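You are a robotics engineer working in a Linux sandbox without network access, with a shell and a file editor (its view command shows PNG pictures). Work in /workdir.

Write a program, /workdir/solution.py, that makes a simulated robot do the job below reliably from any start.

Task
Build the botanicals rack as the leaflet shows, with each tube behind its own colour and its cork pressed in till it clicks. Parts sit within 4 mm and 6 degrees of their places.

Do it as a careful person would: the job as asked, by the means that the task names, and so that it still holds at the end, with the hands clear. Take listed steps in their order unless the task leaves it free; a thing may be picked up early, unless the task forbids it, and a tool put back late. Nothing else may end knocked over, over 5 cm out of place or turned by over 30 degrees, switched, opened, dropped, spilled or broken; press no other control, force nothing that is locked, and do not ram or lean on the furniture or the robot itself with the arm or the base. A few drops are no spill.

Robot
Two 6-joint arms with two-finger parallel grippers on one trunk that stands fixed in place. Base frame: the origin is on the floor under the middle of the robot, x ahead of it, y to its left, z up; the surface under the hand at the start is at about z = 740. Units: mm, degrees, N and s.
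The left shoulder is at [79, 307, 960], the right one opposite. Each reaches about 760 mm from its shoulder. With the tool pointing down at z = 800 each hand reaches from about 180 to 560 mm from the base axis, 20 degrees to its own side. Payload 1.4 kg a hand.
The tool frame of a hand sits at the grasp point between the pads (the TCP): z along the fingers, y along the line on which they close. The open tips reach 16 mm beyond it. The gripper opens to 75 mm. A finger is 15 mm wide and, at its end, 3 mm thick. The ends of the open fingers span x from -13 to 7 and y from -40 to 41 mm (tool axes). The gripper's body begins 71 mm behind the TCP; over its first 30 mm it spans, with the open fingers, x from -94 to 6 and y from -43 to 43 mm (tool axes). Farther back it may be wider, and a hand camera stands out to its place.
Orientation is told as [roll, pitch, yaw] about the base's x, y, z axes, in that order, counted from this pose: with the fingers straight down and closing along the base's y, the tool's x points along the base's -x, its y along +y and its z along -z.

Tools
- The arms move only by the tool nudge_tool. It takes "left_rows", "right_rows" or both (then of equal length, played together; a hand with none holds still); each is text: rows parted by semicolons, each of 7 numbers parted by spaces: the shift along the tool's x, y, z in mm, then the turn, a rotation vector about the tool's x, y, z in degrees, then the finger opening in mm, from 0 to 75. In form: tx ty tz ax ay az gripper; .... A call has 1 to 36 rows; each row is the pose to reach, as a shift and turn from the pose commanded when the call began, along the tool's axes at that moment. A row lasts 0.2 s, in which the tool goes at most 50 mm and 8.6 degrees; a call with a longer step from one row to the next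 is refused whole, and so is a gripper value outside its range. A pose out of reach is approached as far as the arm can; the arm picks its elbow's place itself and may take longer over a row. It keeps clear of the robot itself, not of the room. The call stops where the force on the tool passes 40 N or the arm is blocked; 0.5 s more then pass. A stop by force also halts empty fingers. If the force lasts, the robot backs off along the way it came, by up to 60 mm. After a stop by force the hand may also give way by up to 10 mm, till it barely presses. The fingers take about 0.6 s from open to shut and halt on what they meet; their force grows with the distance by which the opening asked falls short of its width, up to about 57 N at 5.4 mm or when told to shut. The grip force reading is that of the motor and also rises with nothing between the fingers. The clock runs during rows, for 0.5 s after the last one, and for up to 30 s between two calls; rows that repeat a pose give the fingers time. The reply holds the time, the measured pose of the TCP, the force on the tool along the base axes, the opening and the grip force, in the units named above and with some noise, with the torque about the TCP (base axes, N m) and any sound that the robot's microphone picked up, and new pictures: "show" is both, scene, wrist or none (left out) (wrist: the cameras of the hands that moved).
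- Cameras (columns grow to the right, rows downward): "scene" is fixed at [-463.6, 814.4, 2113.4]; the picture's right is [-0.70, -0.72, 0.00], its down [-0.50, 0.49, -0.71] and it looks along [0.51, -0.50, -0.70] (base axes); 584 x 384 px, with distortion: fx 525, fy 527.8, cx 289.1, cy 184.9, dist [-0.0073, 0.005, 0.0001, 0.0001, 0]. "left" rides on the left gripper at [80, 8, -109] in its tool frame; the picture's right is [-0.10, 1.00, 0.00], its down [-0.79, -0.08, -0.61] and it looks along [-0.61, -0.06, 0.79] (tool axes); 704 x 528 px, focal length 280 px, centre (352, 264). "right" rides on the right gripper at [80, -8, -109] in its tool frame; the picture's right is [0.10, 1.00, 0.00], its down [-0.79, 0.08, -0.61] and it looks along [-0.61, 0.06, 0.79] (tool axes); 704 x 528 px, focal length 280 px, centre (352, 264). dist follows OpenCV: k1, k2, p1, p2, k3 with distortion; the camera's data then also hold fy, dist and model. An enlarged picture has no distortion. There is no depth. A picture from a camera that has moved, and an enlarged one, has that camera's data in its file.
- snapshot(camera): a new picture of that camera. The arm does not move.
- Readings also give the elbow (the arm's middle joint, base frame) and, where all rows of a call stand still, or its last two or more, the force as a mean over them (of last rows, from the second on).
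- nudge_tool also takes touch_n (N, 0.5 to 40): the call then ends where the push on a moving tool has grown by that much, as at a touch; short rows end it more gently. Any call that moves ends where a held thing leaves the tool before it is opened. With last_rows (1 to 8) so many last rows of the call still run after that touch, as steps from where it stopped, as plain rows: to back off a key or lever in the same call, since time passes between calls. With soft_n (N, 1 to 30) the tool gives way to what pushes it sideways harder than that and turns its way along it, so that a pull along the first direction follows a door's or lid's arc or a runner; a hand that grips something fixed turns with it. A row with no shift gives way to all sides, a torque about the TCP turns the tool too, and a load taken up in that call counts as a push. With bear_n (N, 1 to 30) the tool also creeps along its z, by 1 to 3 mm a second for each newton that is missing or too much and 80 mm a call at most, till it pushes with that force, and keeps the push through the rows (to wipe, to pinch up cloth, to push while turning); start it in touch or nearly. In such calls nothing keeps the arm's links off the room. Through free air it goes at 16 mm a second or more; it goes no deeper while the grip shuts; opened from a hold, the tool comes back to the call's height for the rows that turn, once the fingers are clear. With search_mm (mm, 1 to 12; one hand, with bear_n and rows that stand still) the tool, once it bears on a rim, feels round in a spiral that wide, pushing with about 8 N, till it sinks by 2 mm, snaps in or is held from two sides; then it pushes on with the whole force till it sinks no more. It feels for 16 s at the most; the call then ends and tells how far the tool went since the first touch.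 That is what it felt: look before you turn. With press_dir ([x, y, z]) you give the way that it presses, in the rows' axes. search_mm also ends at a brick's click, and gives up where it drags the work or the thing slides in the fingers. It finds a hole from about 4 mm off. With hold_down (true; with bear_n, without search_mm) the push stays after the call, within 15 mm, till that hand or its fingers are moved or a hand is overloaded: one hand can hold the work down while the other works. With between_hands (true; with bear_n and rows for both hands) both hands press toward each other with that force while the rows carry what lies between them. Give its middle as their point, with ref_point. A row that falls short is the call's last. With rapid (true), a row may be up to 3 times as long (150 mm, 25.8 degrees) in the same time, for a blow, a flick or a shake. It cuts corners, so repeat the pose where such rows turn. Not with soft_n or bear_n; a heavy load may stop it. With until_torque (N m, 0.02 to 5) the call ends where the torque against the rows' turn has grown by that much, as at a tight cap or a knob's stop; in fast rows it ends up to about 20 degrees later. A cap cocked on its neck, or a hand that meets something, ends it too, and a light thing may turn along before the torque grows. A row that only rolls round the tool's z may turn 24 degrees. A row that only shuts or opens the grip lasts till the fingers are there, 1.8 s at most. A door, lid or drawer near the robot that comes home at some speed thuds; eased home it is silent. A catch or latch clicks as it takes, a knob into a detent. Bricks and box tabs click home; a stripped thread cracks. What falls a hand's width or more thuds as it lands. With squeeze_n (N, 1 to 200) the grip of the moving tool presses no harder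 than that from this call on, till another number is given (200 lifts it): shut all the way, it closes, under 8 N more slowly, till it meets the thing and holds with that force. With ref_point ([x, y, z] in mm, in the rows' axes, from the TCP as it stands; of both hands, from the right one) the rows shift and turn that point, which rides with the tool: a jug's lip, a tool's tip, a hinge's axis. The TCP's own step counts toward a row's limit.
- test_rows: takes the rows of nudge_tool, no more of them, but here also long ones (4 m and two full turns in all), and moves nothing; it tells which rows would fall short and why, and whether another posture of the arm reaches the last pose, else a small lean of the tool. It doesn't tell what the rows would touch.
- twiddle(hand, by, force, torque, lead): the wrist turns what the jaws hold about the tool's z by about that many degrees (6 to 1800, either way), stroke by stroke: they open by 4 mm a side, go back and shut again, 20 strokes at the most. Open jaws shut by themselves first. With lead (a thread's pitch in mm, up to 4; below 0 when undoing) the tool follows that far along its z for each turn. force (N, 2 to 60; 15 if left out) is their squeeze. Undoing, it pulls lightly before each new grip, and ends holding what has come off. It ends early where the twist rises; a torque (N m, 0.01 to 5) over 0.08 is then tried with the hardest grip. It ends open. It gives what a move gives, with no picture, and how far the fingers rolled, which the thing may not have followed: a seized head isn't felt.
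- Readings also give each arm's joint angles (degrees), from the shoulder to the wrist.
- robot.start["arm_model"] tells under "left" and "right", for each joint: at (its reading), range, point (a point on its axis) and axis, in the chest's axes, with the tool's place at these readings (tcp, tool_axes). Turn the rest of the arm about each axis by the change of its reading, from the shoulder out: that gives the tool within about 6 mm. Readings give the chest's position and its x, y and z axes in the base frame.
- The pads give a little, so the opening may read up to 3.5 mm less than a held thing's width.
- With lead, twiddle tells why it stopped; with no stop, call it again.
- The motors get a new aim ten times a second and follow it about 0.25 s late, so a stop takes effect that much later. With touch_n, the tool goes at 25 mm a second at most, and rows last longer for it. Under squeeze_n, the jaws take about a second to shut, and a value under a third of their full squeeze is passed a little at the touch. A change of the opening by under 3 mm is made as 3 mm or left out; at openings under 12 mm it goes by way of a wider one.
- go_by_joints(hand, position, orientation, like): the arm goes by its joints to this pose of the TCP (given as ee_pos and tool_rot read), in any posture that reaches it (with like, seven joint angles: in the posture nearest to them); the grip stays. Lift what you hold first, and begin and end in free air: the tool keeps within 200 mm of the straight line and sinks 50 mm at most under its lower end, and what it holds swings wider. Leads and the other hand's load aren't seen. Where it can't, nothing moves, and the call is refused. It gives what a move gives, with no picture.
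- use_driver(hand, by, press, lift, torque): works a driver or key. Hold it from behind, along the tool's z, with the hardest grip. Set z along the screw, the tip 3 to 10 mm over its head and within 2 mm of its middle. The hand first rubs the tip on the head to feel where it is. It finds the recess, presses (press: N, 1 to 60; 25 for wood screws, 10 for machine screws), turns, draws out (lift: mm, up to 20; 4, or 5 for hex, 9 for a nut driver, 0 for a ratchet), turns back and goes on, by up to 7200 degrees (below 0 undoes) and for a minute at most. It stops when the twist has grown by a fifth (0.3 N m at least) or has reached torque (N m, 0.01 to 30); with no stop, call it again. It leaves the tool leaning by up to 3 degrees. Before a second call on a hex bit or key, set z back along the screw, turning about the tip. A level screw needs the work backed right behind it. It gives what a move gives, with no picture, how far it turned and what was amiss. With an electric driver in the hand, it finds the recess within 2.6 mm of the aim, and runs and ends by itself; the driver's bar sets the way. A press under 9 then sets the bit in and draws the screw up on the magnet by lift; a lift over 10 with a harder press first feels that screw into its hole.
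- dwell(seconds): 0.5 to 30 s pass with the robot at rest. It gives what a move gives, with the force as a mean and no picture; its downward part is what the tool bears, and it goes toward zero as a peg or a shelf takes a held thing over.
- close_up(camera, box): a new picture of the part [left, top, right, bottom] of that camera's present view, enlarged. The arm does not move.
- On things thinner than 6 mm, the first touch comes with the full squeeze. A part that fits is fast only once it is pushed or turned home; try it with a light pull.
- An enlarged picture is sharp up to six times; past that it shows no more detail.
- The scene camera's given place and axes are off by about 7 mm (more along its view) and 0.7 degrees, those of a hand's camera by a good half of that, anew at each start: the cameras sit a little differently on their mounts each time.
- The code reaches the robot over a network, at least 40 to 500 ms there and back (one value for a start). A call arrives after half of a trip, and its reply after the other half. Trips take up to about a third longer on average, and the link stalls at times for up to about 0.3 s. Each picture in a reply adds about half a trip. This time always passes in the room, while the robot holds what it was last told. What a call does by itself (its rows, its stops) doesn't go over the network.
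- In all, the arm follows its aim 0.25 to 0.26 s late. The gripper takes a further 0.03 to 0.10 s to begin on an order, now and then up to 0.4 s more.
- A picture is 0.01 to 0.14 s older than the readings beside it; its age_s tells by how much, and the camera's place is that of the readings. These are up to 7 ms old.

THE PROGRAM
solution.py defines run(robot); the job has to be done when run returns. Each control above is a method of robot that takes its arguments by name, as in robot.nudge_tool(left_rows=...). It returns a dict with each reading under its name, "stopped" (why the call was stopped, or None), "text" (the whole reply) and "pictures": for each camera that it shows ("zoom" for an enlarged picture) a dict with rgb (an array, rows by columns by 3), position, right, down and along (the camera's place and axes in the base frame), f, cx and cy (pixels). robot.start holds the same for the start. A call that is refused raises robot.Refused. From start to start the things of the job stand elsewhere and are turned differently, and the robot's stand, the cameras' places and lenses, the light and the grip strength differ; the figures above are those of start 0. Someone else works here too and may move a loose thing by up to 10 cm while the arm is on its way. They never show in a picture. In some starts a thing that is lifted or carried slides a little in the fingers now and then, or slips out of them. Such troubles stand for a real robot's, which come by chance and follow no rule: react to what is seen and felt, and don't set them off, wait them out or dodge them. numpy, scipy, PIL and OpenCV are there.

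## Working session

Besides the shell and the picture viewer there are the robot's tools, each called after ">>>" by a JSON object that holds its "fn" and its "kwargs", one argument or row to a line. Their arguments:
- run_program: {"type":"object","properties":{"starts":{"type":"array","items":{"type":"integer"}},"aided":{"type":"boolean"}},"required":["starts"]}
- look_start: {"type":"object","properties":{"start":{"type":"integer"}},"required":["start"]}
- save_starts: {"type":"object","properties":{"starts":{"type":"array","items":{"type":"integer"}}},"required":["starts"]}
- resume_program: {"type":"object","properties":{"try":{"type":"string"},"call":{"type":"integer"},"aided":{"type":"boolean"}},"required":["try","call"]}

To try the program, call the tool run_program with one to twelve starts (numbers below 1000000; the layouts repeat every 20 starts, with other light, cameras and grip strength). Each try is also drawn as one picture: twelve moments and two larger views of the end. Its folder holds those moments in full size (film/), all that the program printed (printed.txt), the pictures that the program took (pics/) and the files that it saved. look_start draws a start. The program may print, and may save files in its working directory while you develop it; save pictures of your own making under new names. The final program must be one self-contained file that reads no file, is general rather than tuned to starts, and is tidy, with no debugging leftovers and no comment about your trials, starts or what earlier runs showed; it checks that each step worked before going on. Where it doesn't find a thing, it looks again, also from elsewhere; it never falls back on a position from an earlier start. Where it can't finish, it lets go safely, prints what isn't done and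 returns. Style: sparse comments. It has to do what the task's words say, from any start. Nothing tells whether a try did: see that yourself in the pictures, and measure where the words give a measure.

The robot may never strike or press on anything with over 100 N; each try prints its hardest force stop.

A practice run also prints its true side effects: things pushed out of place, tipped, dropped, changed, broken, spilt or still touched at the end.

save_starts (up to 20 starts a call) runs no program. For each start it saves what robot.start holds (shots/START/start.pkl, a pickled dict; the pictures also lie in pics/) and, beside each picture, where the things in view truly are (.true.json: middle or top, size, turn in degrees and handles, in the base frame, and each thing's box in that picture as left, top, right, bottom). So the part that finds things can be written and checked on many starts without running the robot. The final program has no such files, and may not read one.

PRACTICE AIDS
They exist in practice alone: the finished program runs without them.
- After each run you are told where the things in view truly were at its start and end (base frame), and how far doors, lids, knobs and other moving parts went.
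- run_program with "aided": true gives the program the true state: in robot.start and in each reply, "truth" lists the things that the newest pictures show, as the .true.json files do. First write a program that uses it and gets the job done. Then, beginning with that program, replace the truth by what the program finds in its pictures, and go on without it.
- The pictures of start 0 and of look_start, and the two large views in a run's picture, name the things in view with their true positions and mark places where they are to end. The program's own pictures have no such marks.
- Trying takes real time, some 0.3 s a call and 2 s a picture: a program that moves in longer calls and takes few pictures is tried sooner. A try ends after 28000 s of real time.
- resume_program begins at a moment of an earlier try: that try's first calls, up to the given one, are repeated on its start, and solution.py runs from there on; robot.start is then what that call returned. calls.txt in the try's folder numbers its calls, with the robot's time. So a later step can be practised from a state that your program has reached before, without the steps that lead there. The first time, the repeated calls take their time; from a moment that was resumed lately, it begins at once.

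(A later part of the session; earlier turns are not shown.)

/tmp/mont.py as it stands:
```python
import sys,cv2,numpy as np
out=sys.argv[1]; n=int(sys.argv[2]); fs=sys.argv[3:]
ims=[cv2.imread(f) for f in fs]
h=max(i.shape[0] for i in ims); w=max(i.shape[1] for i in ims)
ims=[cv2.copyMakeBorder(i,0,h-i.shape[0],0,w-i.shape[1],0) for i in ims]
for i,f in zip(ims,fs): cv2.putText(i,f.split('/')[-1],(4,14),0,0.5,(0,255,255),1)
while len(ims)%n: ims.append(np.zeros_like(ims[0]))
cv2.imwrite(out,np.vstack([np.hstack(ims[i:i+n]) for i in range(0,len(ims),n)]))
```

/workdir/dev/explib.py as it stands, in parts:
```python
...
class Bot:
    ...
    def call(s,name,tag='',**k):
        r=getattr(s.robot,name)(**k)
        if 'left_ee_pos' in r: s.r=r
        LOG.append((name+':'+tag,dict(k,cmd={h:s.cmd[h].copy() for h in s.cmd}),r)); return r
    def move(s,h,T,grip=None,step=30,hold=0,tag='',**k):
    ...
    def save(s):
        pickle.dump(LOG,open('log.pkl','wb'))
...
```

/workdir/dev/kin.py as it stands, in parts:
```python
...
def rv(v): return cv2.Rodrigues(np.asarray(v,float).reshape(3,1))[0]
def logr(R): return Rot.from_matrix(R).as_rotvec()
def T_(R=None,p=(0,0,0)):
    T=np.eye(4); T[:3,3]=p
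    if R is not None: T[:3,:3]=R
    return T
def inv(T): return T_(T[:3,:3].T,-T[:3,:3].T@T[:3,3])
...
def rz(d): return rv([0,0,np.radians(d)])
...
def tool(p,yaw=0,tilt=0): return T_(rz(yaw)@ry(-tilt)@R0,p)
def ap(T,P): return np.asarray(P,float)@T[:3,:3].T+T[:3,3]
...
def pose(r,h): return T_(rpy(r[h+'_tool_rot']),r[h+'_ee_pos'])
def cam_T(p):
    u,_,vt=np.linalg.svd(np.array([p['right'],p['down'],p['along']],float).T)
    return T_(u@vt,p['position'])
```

View /tmp/m.png

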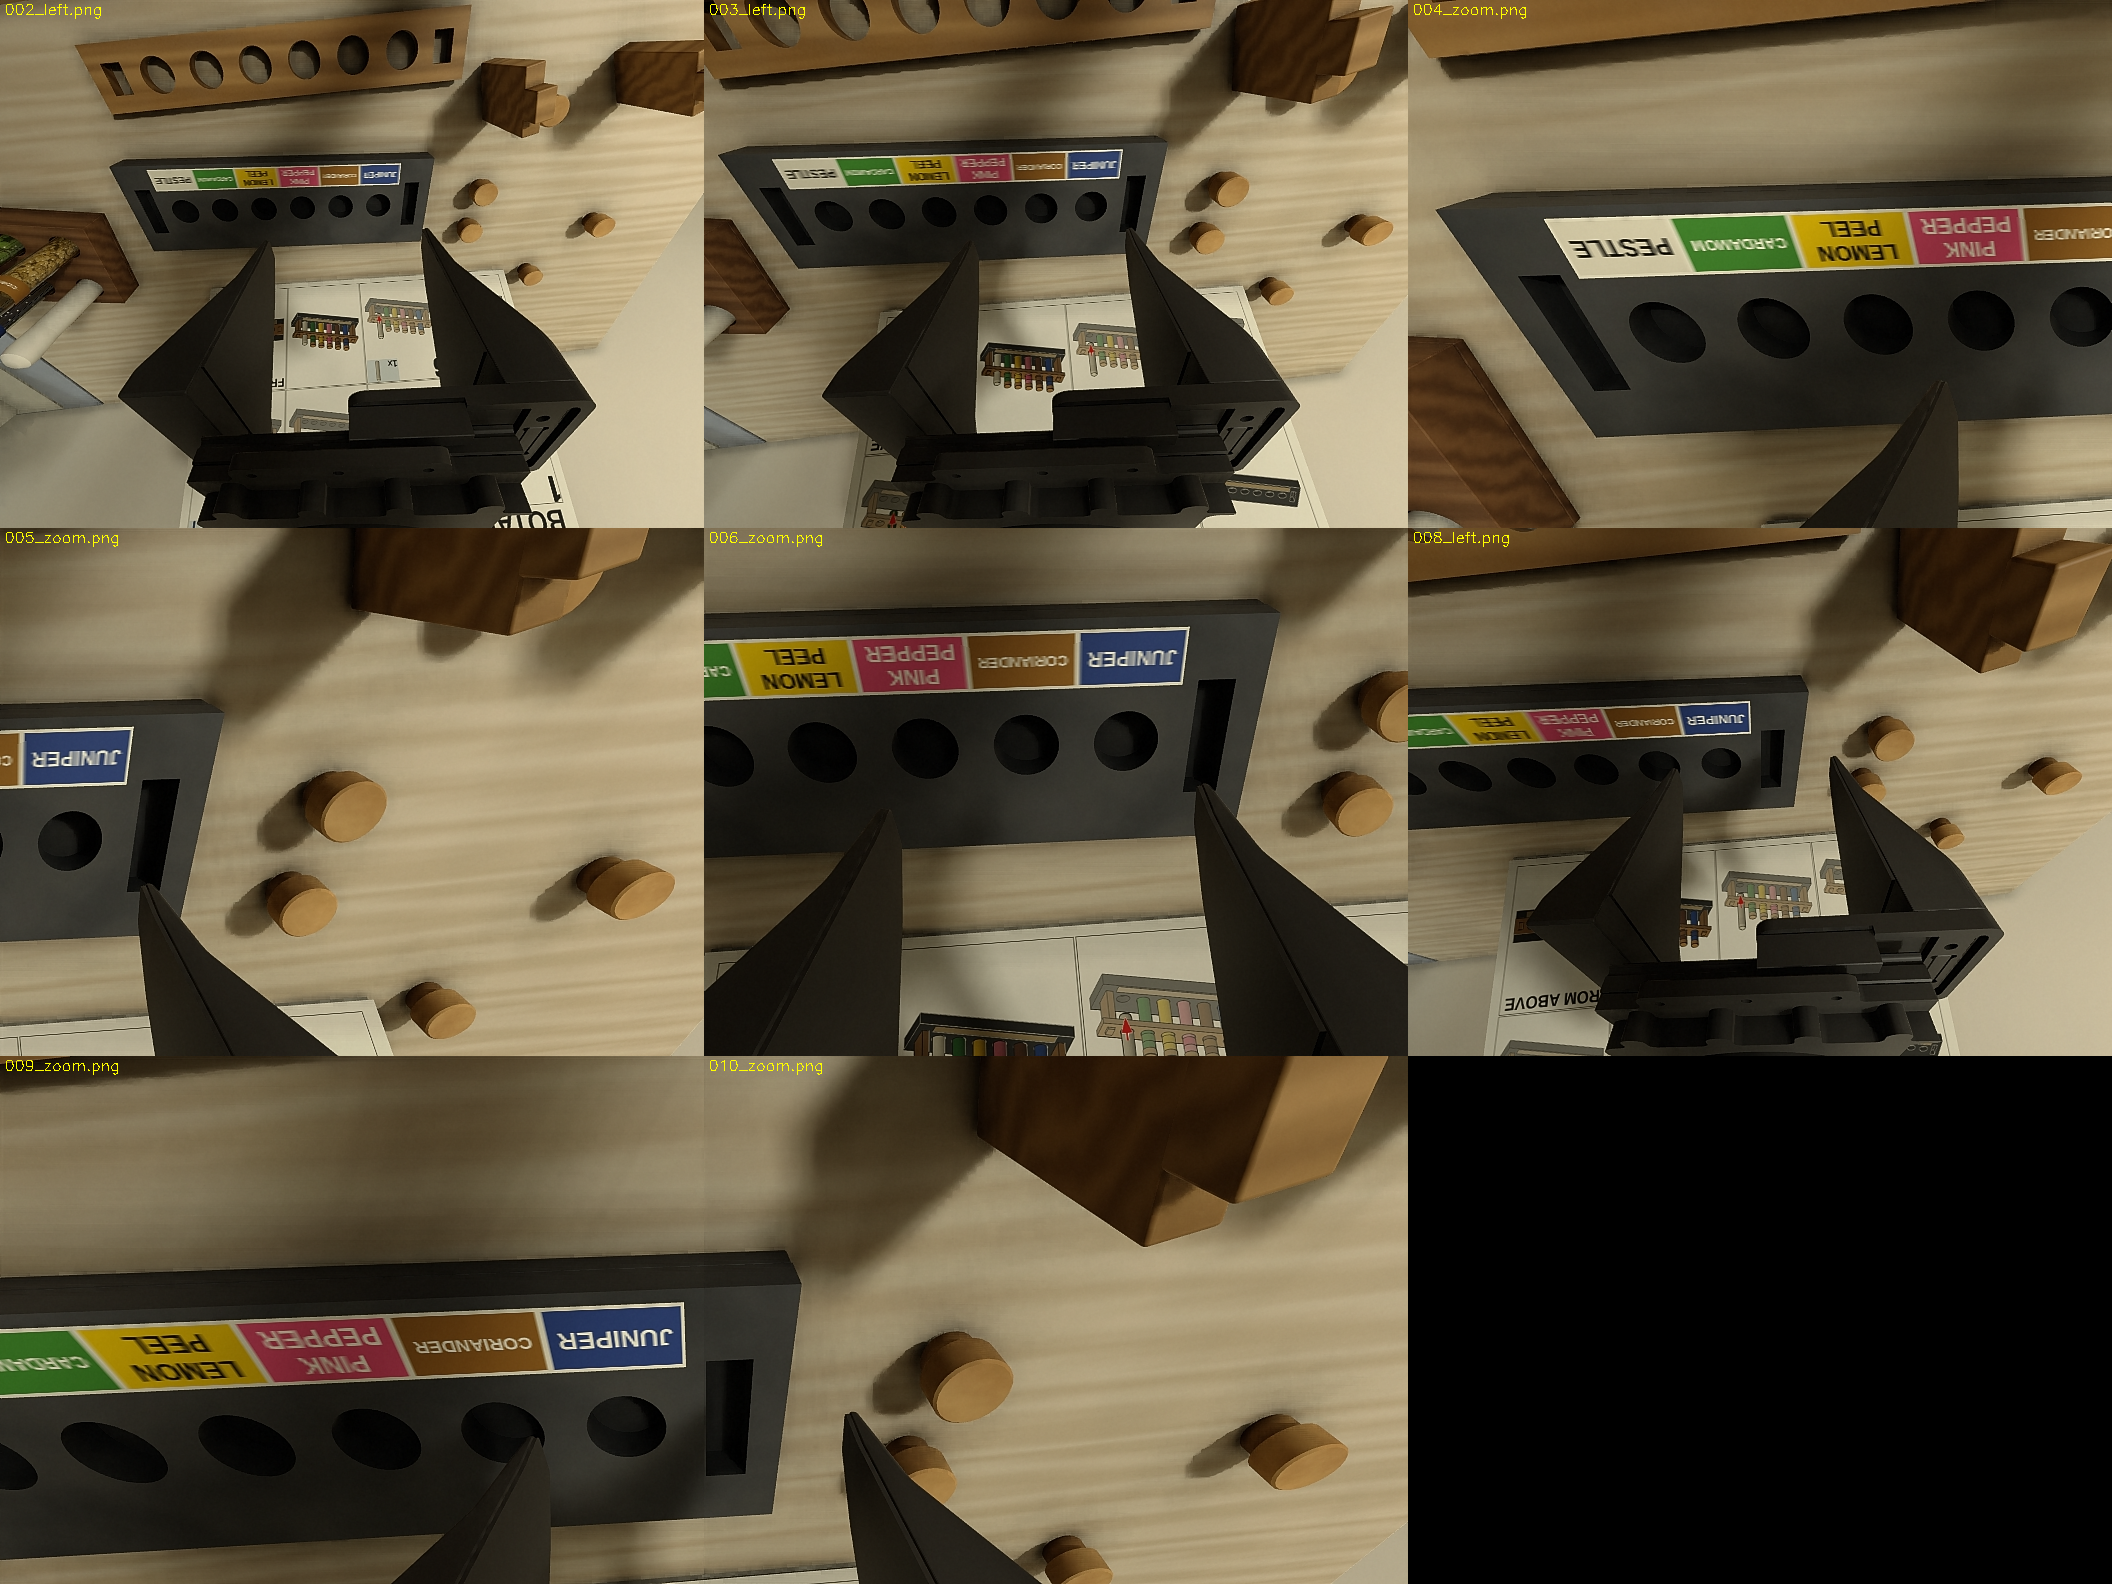

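```bash
cd /workdir/dev; cat > e2.py <<'E'
def run(robot):
    b=Bot(robot)
    tr=robot.start['truth']
    if isinstance(tr,dict): tr=tr['things']
    g=lambda n:[t for t in tr if n in t['name']]
    B=np.array(g('base')[0]['centre'])
    def zoom(h,P,half):
        p=b.r['pictures'][h]; C=cam_T(p); x=ap(inv(C),P); u=x[0]/x[2]*p['f']+352; v=x[1]/x[2]*p['f']+264
        u=np.clip(u,half,704-half); v=np.clip(v,.75*half,528-.75*half)
        b.call('close_up',camera=h,box=[int(u-half),int(v-.75*half),int(u+half),int(v+.75*half)])
    S=np.array(g('side')[1]['centre']); Cc=np.array(g('cork')[2]['centre'])
    b.move('left',tool(S+[-10,0,110],0,10),show='wrist'); zoom('left',S,150)
    b.move('left',tool(S+[0,40,80],-70,45),show='wrist'); zoom('left',S,150)
    b.move('left',tool(S+[0,40,150],0,0))
    b.move('left',tool(Cc+[-20,0,120],0,30))
    b.move('left',tool(Cc+[-20,0,40],0,35),show='wrist'); zoom('left',Cc,90)
    b.move('left',tool([300,250,950],0,0),show='wrist')
    for n in ('lemon','pestle'):
        U=np.array(g(n)[0]['centre'])
        b.move('right',tool(U+[-30,0,170],0,20),show='wrist'); zoom('right',U+[0,0,30],150)
        b.move('right',tool(U+[-30,0,110],0,40),show='wrist'); zoom('right',U+[0,0,30],150)
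    b.move('right',tool([300,-300,1000],0,0))
    b.move('left',tool([320,120,930],0,0))
    b.move('right',tool([320,-130,1060],90,35),show='wrist')
    b.move('left',tool([320,130,930],-90,0))
    b.call('snapshot',camera='right')
    b.move('left',tool([320,130,930],-90,0),grip=25,hold=3)
    b.call('snapshot',camera='right')
    b.move('left',tool([320,130,930],0,0))
    b.call('snapshot',camera='right')
    b.move('left',tool([320,130,930],60,0),grip=75)
    b.call('snapshot',camera='right')
    b.save()
E
cat kin.py explib.py e2.py > ../solution.py
```

```text
(no output)
```

>>> {"fn": "run_program", "kwargs": {
  "starts": [1],
  "aided": true
}}

```text
start 1: the program ran to its end; ended at 47 s after 28 calls; force stops 0; side effects: none; picture: runs/005_start1/film.png
truly, at the start (base frame, mm): slate rack base middle [406.0, -49.0, 752.0], turned -96.0 degrees; rack side middle [323.0, 171.0, 786.0], turned -79.0 degrees; rack side middle [325.0, 299.0, 786.0], turned -63.0 degrees; holed rail middle [278.0, -20.0, 746.0], turned -92.0 degrees; juniper tube middle [459.0, -361.0, 807.0], turned -102.0 degrees; coriander tube middle [412.0, -295.0, 807.0], turned -102.0 degrees; pink pepper tube middle [448.0, -415.0, 807.0], turned -102.0 degrees; lemon peel tube middle [389.0, -402.0, 807.0], turned -102.0 degrees; cardamom tube middle [401.0, -348.0, 807.0], turned -102.0 degrees; pestle middle [471.0, -307.0, 813.0], turned -102.0 degrees; cork middle [421.0, 175.0, 753.0], turned -99.0 degrees; cork middle [344.0, 225.0, 753.0], turned -81.0 degrees; cork middle [487.0, 331.0, 753.0], turned 104.0 degrees; cork middle [470.0, 166.0, 753.0], turned -98.0 degrees; cork middle [559.0, 265.0, 753.0], turned -75.0 degrees; leaflet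 middle [633.0, 15.0, 873.0], turned -94.0 degrees
truly, at the end (base frame, mm): slate rack base middle [406.0, -49.0, 752.0], turned -96.0 degrees; rack side middle [323.0, 171.0, 786.0], turned -79.0 degrees; rack side middle [325.0, 299.0, 786.0], turned -63.0 degrees; holed rail middle [278.0, -20.0, 746.0], turned -92.0 degrees; juniper tube middle [459.0, -361.0, 807.0], turned -102.0 degrees; coriander tube middle [412.0, -295.0, 807.0], turned -102.0 degrees; pink pepper tube middle [448.0, -415.0, 807.0], turned -102.0 degrees; lemon peel tube middle [389.0, -402.0, 807.0], turned -102.0 degrees; cardamom tube middle [401.0, -348.0, 807.0], turned -102.0 degrees; pestle middle [471.0, -307.0, 813.0], turned -102.0 degrees; cork middle [421.0, 175.0, 753.0], turned -99.0 degrees; cork middle [344.0, 225.0, 753.0], turned -81.0 degrees; cork middle [487.0, 331.0, 753.0], turned 104.0 degrees; cork middle [470.0, 166.0, 753.0], turned -98.0 degrees; cork middle [559.0, 265.0, 753.0], turned -75.0 degrees; leaflet middle [633.0, 15.0, 873.0], turned -94.0 degrees
left  [315. 299. 896.] err [ 0.5  0.8 -0.5] [-0.5  0.4 -0.2] F [1.2, -0.3, -1.0] w 74.9 None
left  [325. 339. 866.] err [-1.9  0.3  0.8] [-0.1  0.4  0.1] F [-0.2, -2.8, -0.5] w 74.9 None
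left  [325. 339. 936.] err [-1.7  0.2  0.5] [ 0.  -0.1  0.1] F [-2.7, 0.9, -0.3] w 74.9 None
left  [467. 331. 873.] err [-0.1  3.1  4.1] [-0.5 -0.2 -0.1] F [3.4, -0.5, 0.3] w 74.9 None
left  [467. 331. 793.] err [1.6 1.1 5.1] [-0.4 -0.6  0.1] F [-0.2, -0.1, 1.8] w 74.9 None
left  [300. 250. 950.] err [-1.7  2.  -2.5] [-0.5  0.3 -0.1] F [0.3, 0.6, -1.3] w 74.9 None
right  [ 359. -402.  977.] err [ 0.4 -3.5 -2.6] [ 1.1  0.2 -0.2] F [3.4, -1.7, 1.8] w 74.9 None
right  [ 359. -402.  917.] err [ 1.2 -1.6 -2.9] [ 1.1  0.4 -0.8] F [1.9, -1.1, 0.2] w 74.9 None
right  [ 441. -307.  983.] err [-0.6 -0.8 -4.1] [ 0.7 -0.  -0.3] F [-3.2, 0.2, -2.0] w 74.9 None
right  [ 441. -307.  923.] err [ 0.8 -2.  -5.7] [ 0.9  0.4 -0.6] F [3.6, 0.6, -0.4] w 74.9 None
right  [ 300. -300. 1000.] err [ 1.  -2.7 -3.7] [0.8 0.1 0.1] F [1.0, 0.5, 1.5] w 74.9 None
left  [320. 120. 930.] err [0.3 3.4 0.5] [-0.2 -0.2 -0. ] F [-1.1, -0.1, -0.3] w 74.9 None
right  [ 320. -130. 1060.] err [ 0.4 -1.5 -8.7] [0.2 1.4 0.7] F [-1.4, -0.4, -2.4] w 74.9 None
left  [320. 130. 930.] err [ 0.3  1.1 -0.7] [ 0.   0.4 -0.4] F [0.5, -0.2, -0.7] w 74.9 None
left  [320. 130. 930.] err [ 0.5  1.3 -0.6] [-0.2  0.2 -0.3] F [0.1, -0.4, -0.1] w 25.2 None
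left  [320. 130. 930.] err [ 0.8 -0.7 -0.8] [-0.4  0.3  0.3] F [0.6, -0.1, 0.2] w 25.2 None
left  [320. 130. 930.] err [-1.2 -1.2 -0.6] [-0.2 -0.2  0.3] F [-1.8, 2.2, -0.5] w 74.9 None
```

```bash
cd /workdir/runs/005_start1; F=($(ls pics/*.png | tail -n +4)); echo ${#F[@]}; python3 /tmp/mont.py /tmp/m.png 3 ${F[@]:1:5} ${F[@]:8:1} ${F[@]:10:1} ${F[@]:12:1} ${F[@]:14:1};  python3 /tmp/mont.py /tmp/m2.png 3 ${F[@]:15:5} film/10*.png
```

```text
20
```

View /tmp/m.png

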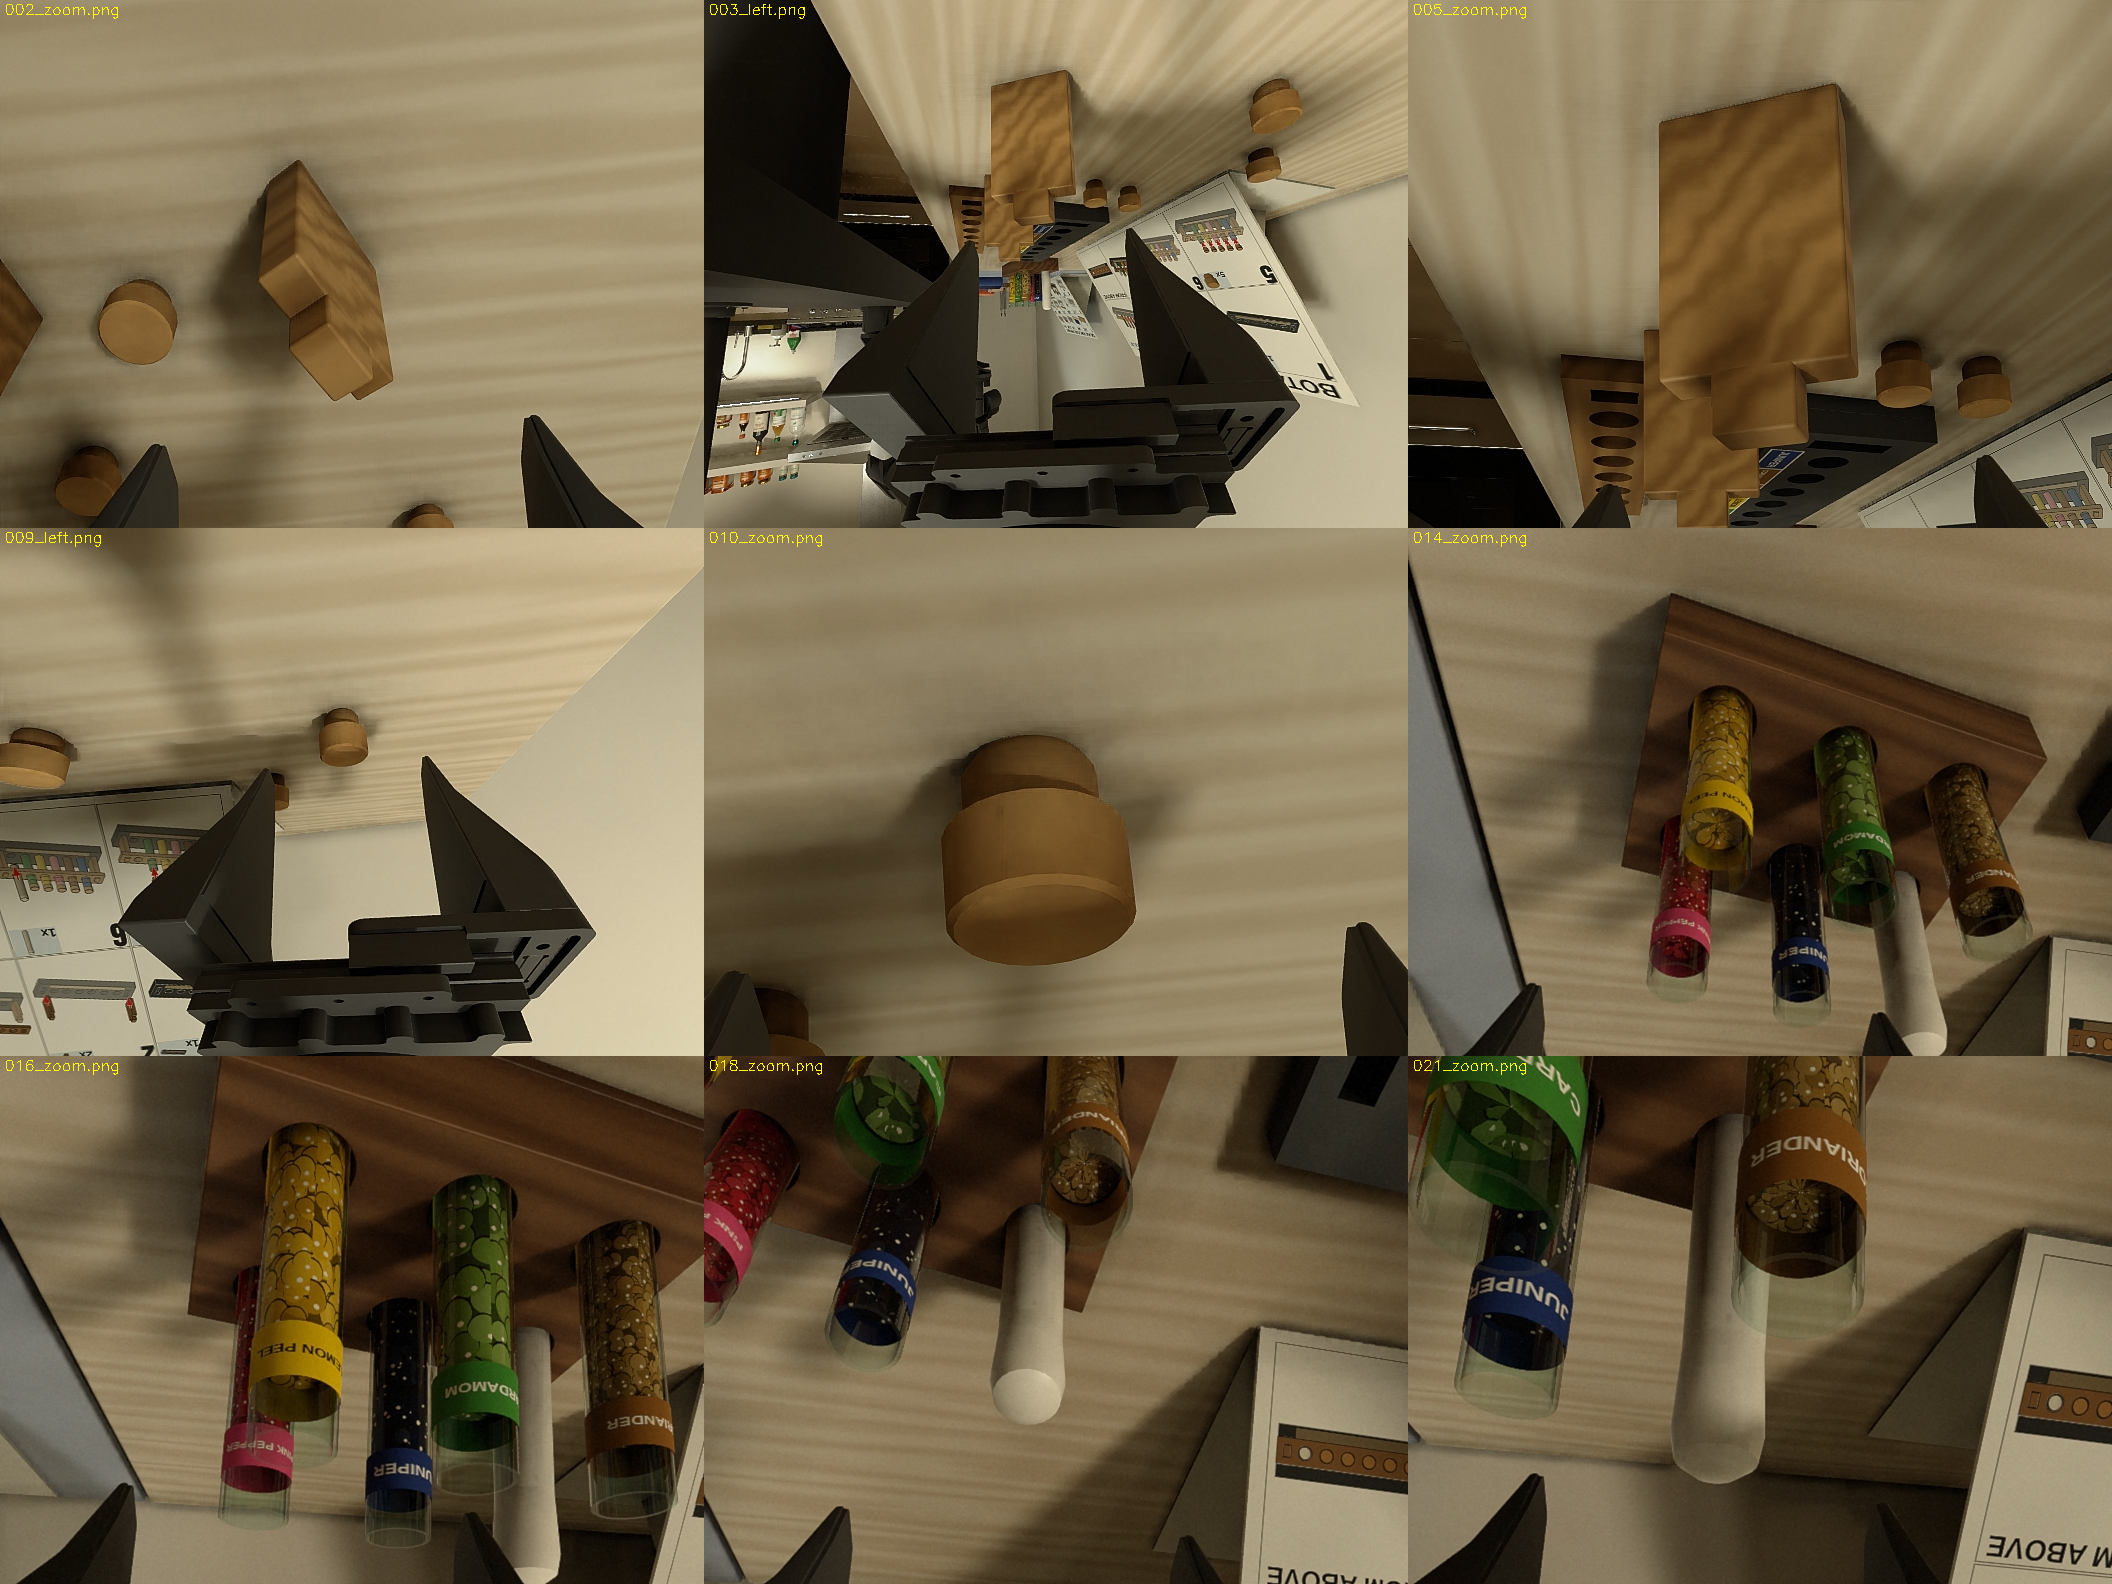

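View /tmp/m2.png

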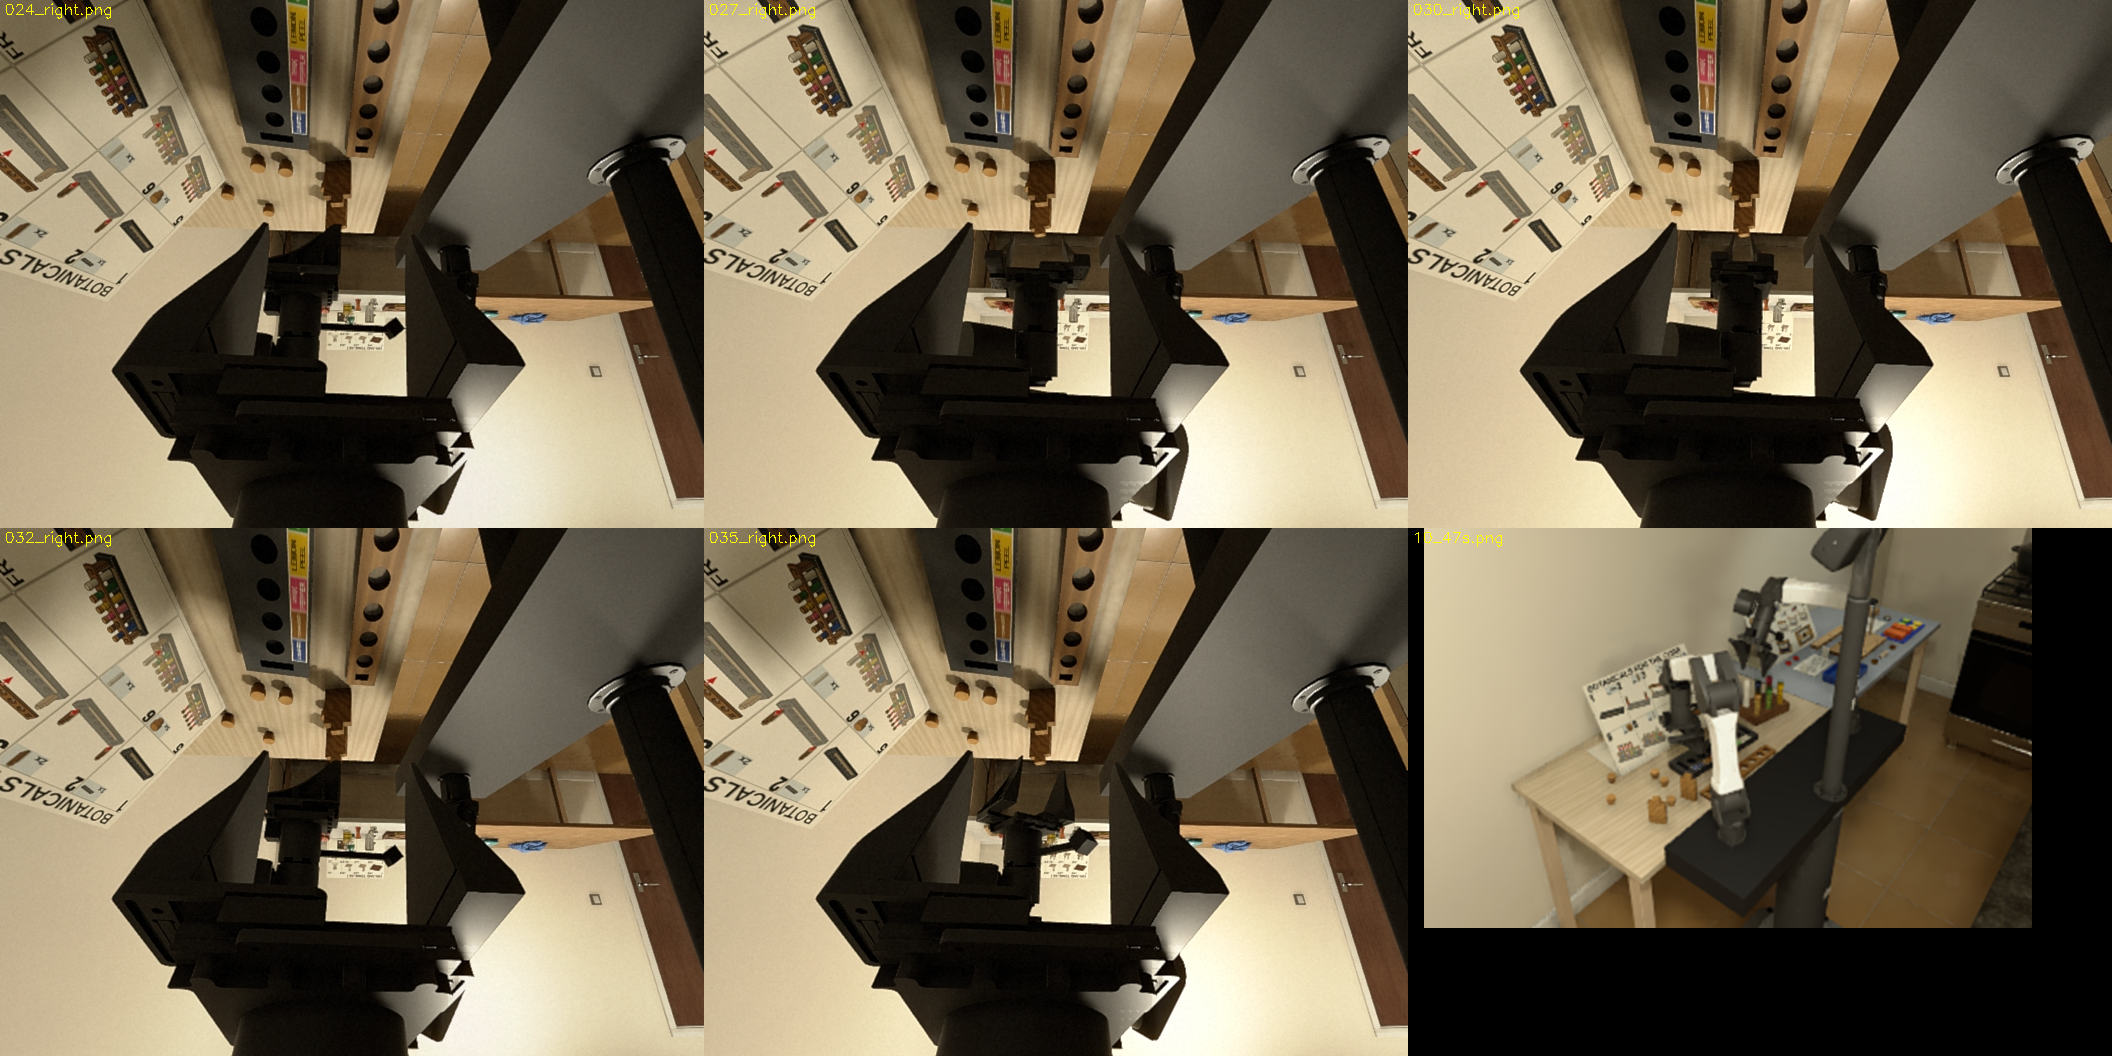

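```bash
cd /workdir/dev; cat > off.py <<'E'
import sys,pickle,json,glob
sys.path.insert(0,'/workdir/dev')
from kin import *
np.set_printoptions(precision=2,suppress=True,linewidth=170)
def load(run):
    L=pickle.load(open(glob.glob(f'/workdir/runs/{run}*/log.pkl')[0],'rb')); out=[]; last=None
    for name,k,r in L:
        if 'left_ee_pos' in r: last=r
        for c,p in (r.get('pictures') or {}).items():
            h=k['camera'] if c=='zoom' else c
            if h=='scene': continue
            out.append(dict(p,tag=name,h=h,zoom=c=='zoom',q=np.array(last[h+'_joint angles'])[J],T=pose(last,h),w=last[h+'_gripper_width'],F=last[h+'_contact_force'],C=cam_T(p),r=last,cmd=k.get('cmd',{}).get(h)))
    return L,out
def proj(p,X): 
    X=np.asarray(X); return X[...,:2]/X[...,2:]*p['f']+[p['cx']-.5,p['cy']-.5]
def rectify(p,T,x0,x1,y0,y1,s=4,z=0):
    g=np.stack(np.meshgrid(np.arange(x0,x1,1/s),np.arange(y1,y0,-1/s)),-1); g=np.concatenate([g,np.full(g.shape[:2]+(1,),z)],-1)
    uv=proj(p,ap(T,g)).astype('f4'); return cv2.remap(p['rgb'],uv[...,0],uv[...,1],cv2.INTER_CUBIC)
def show(im,name='/tmp/m.png'): cv2.imwrite(name,np.ascontiguousarray(im[...,::-1]))
def seg(a,b,d=4,m=2):
    a=np.array(a,float);b=np.array(b,float);L=np.linalg.norm(b-a);n=max(1,int((L-2*m)/d)+1)
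    t=np.linspace(m,L-m,n) if n>1 else np.array([L/2]); u=(b-a)/L
    return np.c_[a+t[:,None]*u,np.tile(u,(n,1))]
def rect(x0,x1,y0,y1,z=0,**k):
    c=[(x0,y0,z),(x1,y0,z),(x1,y1,z),(x0,y1,z)]
    return np.vstack([seg(c[i],c[(i+1)%4],**k) for i in range(4)])
def circ(x,y,z,r,n=20):
    a=np.arange(n)*2*np.pi/n; return np.c_[x+r*np.cos(a),y+r*np.sin(a),np.full(n,z),-np.sin(a),np.cos(a),0*a]
def measure(p,T,E,rad,pol=None):
    X=ap(T,E[:,:3]); uv=proj(p,X); t=proj(p,ap(T,E[:,:3]+.5*E[:,3:]))-uv; t/=np.linalg.norm(t,axis=1)[:,None]+1e-9
    n=np.c_[t[:,1],-t[:,0]]; s=np.arange(-rad-1.5,rad+1.6,.5)
    im=p['rgb'].astype('f4'); pr=0
    for k in (-1.5,-.5,.5,1.5):
        g=(uv[:,None]+s[None,:,None]*n[:,None]+k*t[:,None]).astype('f4'); pr=pr+cv2.remap(im,g[...,0],g[...,1],cv2.INTER_LINEAR)/4
    d=pr[:,2:]-pr[:,:-2]; s=s[1:-1]
    G=np.linalg.norm(d,axis=2) if pol is None else np.maximum(d.sum(2)*np.reshape(pol,(-1,1))/1.73,0)
    G=(G[:,:-2]+2*G[:,1:-1]+G[:,2:])/4; s=s[1:-1]
    i=np.argmax(G[:,1:-1]*np.exp(-.5*(s[1:-1]/rad)**2),1)+1; a=np.arange(len(i)); l,c,r=G[a,i-1],G[a,i],G[a,i+1]
    o=s[i]+.5*np.clip((l-r)/(2*np.minimum(l-2*c+r,-1e-6)),-1,1)
    h,w=im.shape[:2]; ok=(X[:,2]>10)&(uv[:,0]>3)&(uv[:,0]<w-4)&(uv[:,1]>3)&(uv[:,1]<h-4)&(c>2)
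    return uv+o[:,None]*n,n,c*ok
def draw(p,T,E,im=None,s=2,col=(255,0,0)):
    if im is None: im=cv2.resize(p['rgb'],None,fx=s,fy=s,interpolation=cv2.INTER_CUBIC)
    X=ap(T,E[:,:3])
    for u in (proj(p,X[X[:,2]>5])+.5)*s-.5: cv2.circle(im,tuple(np.int32(np.round(u*16))),16,col,-1,cv2.LINE_AA,4)
    return im
E
cat > /tmp/t5.py <<'E'
import sys; sys.path.insert(0,'/workdir/dev')
from off import *
L,P=load('004')
p=[x for x in P if x['tag']=='nudge_tool:1'][0]
obj=np.array([[160,-50,0],[-160,-50,0],[-160,50,0],[160,50,0]],float)
uv=np.array([[15,155],[462,142],[446,249],[94,268]],float)
K=np.array([[p['f'],0,351.5],[0,p['f'],263.5],[0,0,1]])
_,r,t=cv2.solvePnP(obj,uv,K,None,flags=cv2.SOLVEPNP_IPPE); T=T_(rv(r),t.ravel())
from scipy.optimize import least_squares
E=rect(-160,160,-50,50)
W=T_(rz(-96),[406,-49,764])
for it in range(4):
    m,n,c=measure(p,T,E,3); ok=c>0
    f=lambda x:(((proj(p,ap(T@T_(rv(x[:3]),x[3:]),E[:,:3]))-m)*n).sum(1))[ok]
    s=least_squares(f,np.zeros(6),loss='cauchy',f_scale=.5); T=T@T_(rv(s.x[:3]),s.x[3:]); print(np.median(abs(s.fun)))
C=W@inv(T); D=inv(p['C'])@C; print(D[:3,3],np.degrees(logr(D[:3,:3])))
im=rectify(p,T,-170,170,-60,60,5)
im=(255*(im/255.)**.6).astype('u1')
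for x in range(-160,161,20): cv2.line(im,((x+170)*5,0),((x+170)*5,30),(255,0,0)); cv2.putText(im,str(x),((x+170)*5,45),0,.5,(255,0,0))
for y in range(-50,51,10): cv2.line(im,(0,(60-y)*5),(30,(60-y)*5),(255,0,0)); cv2.putText(im,str(y),(30,(60-y)*5),0,.5,(255,0,0))
show(im); pickle.dump(T,open('/tmp/T0.pkl','wb'))
E
python3 /tmp/t5.py
```

```text
0.11288665331948299
0.09742572863608172
0.08995747768087362
0.08792707277828368
[ 4.98 -0.76  9.82] [1.11 2.16 2.89]
```

View /tmp/m.png

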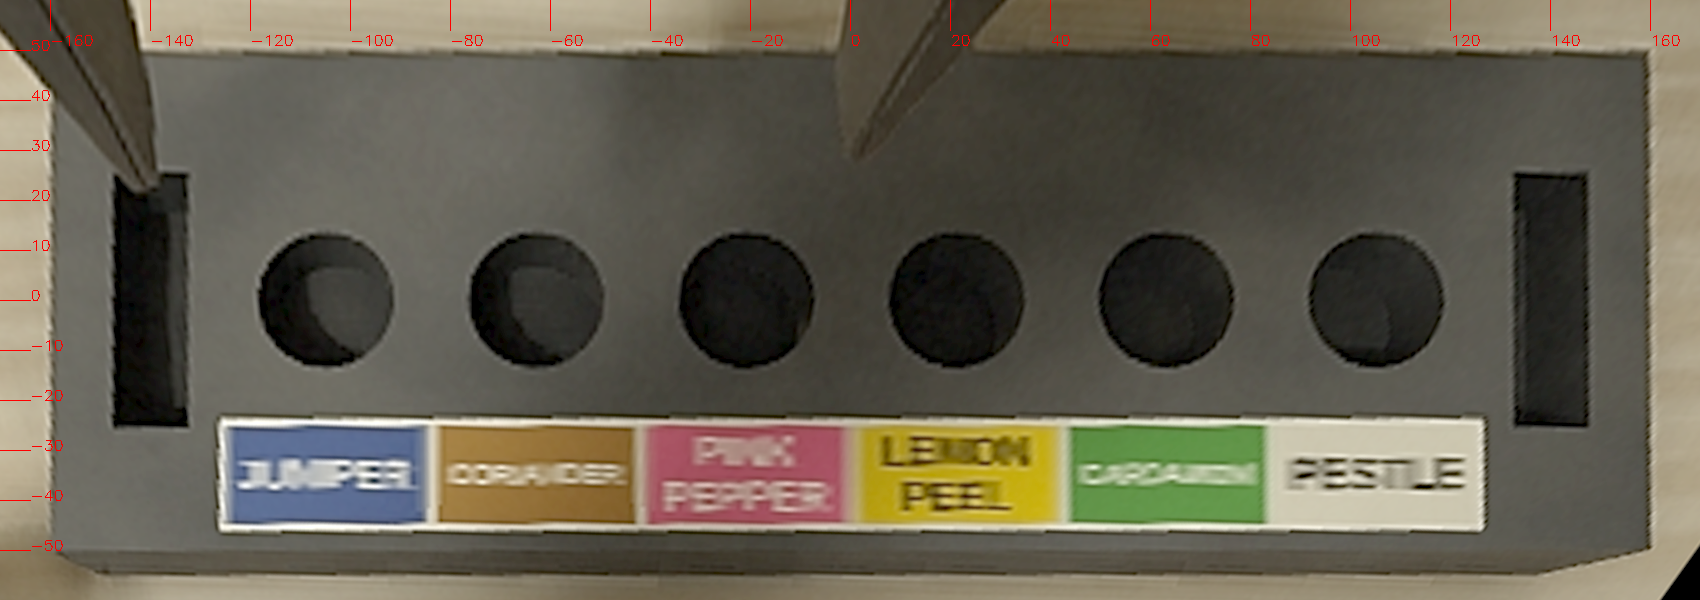

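```bash
cd /workdir/dev; cat > /tmp/t6.py <<'E'
import sys; sys.path.insert(0,'/workdir/dev')
from off import *
L,P=load('004')
o=[]
for w in ('w75','w30','w0'):
    p=[x for x in P if x['tag']=='nudge_tool:'+w][0]
    im=(255*(p['rgb']/255.)**.5).astype('u1')[210:528,100:620]
    im=cv2.resize(im,None,fx=2,fy=2,interpolation=cv2.INTER_CUBIC)
    for u in range(100,620,50): cv2.putText(im,str(u),((u-100)*2,12),0,.4,(255,0,0)); cv2.line(im,((u-100)*2,0),((u-100)*2,20),(255,0,0))
    for v in range(250,528,50): cv2.putText(im,str(v),(0,(v-210)*2),0,.4,(255,0,0)); cv2.line(im,(0,(v-210)*2),(20,(v-210)*2),(255,0,0))
    o.append(im)
L,P=load('005')
a=[x for x in P if x['h']=='right'][-5:]
z=[cv2.resize((255*(x['rgb']/255.)**.5).astype('u1')[210:390,260:410],(520,636),interpolation=cv2.INTER_CUBIC) for x in (a[0],a[1])]
o.append(np.hstack(z))
show(np.vstack([np.hstack(o[:2]),np.hstack(o[2:])]))
E
python3 /tmp/t6.py
```

```text
(no output)
```

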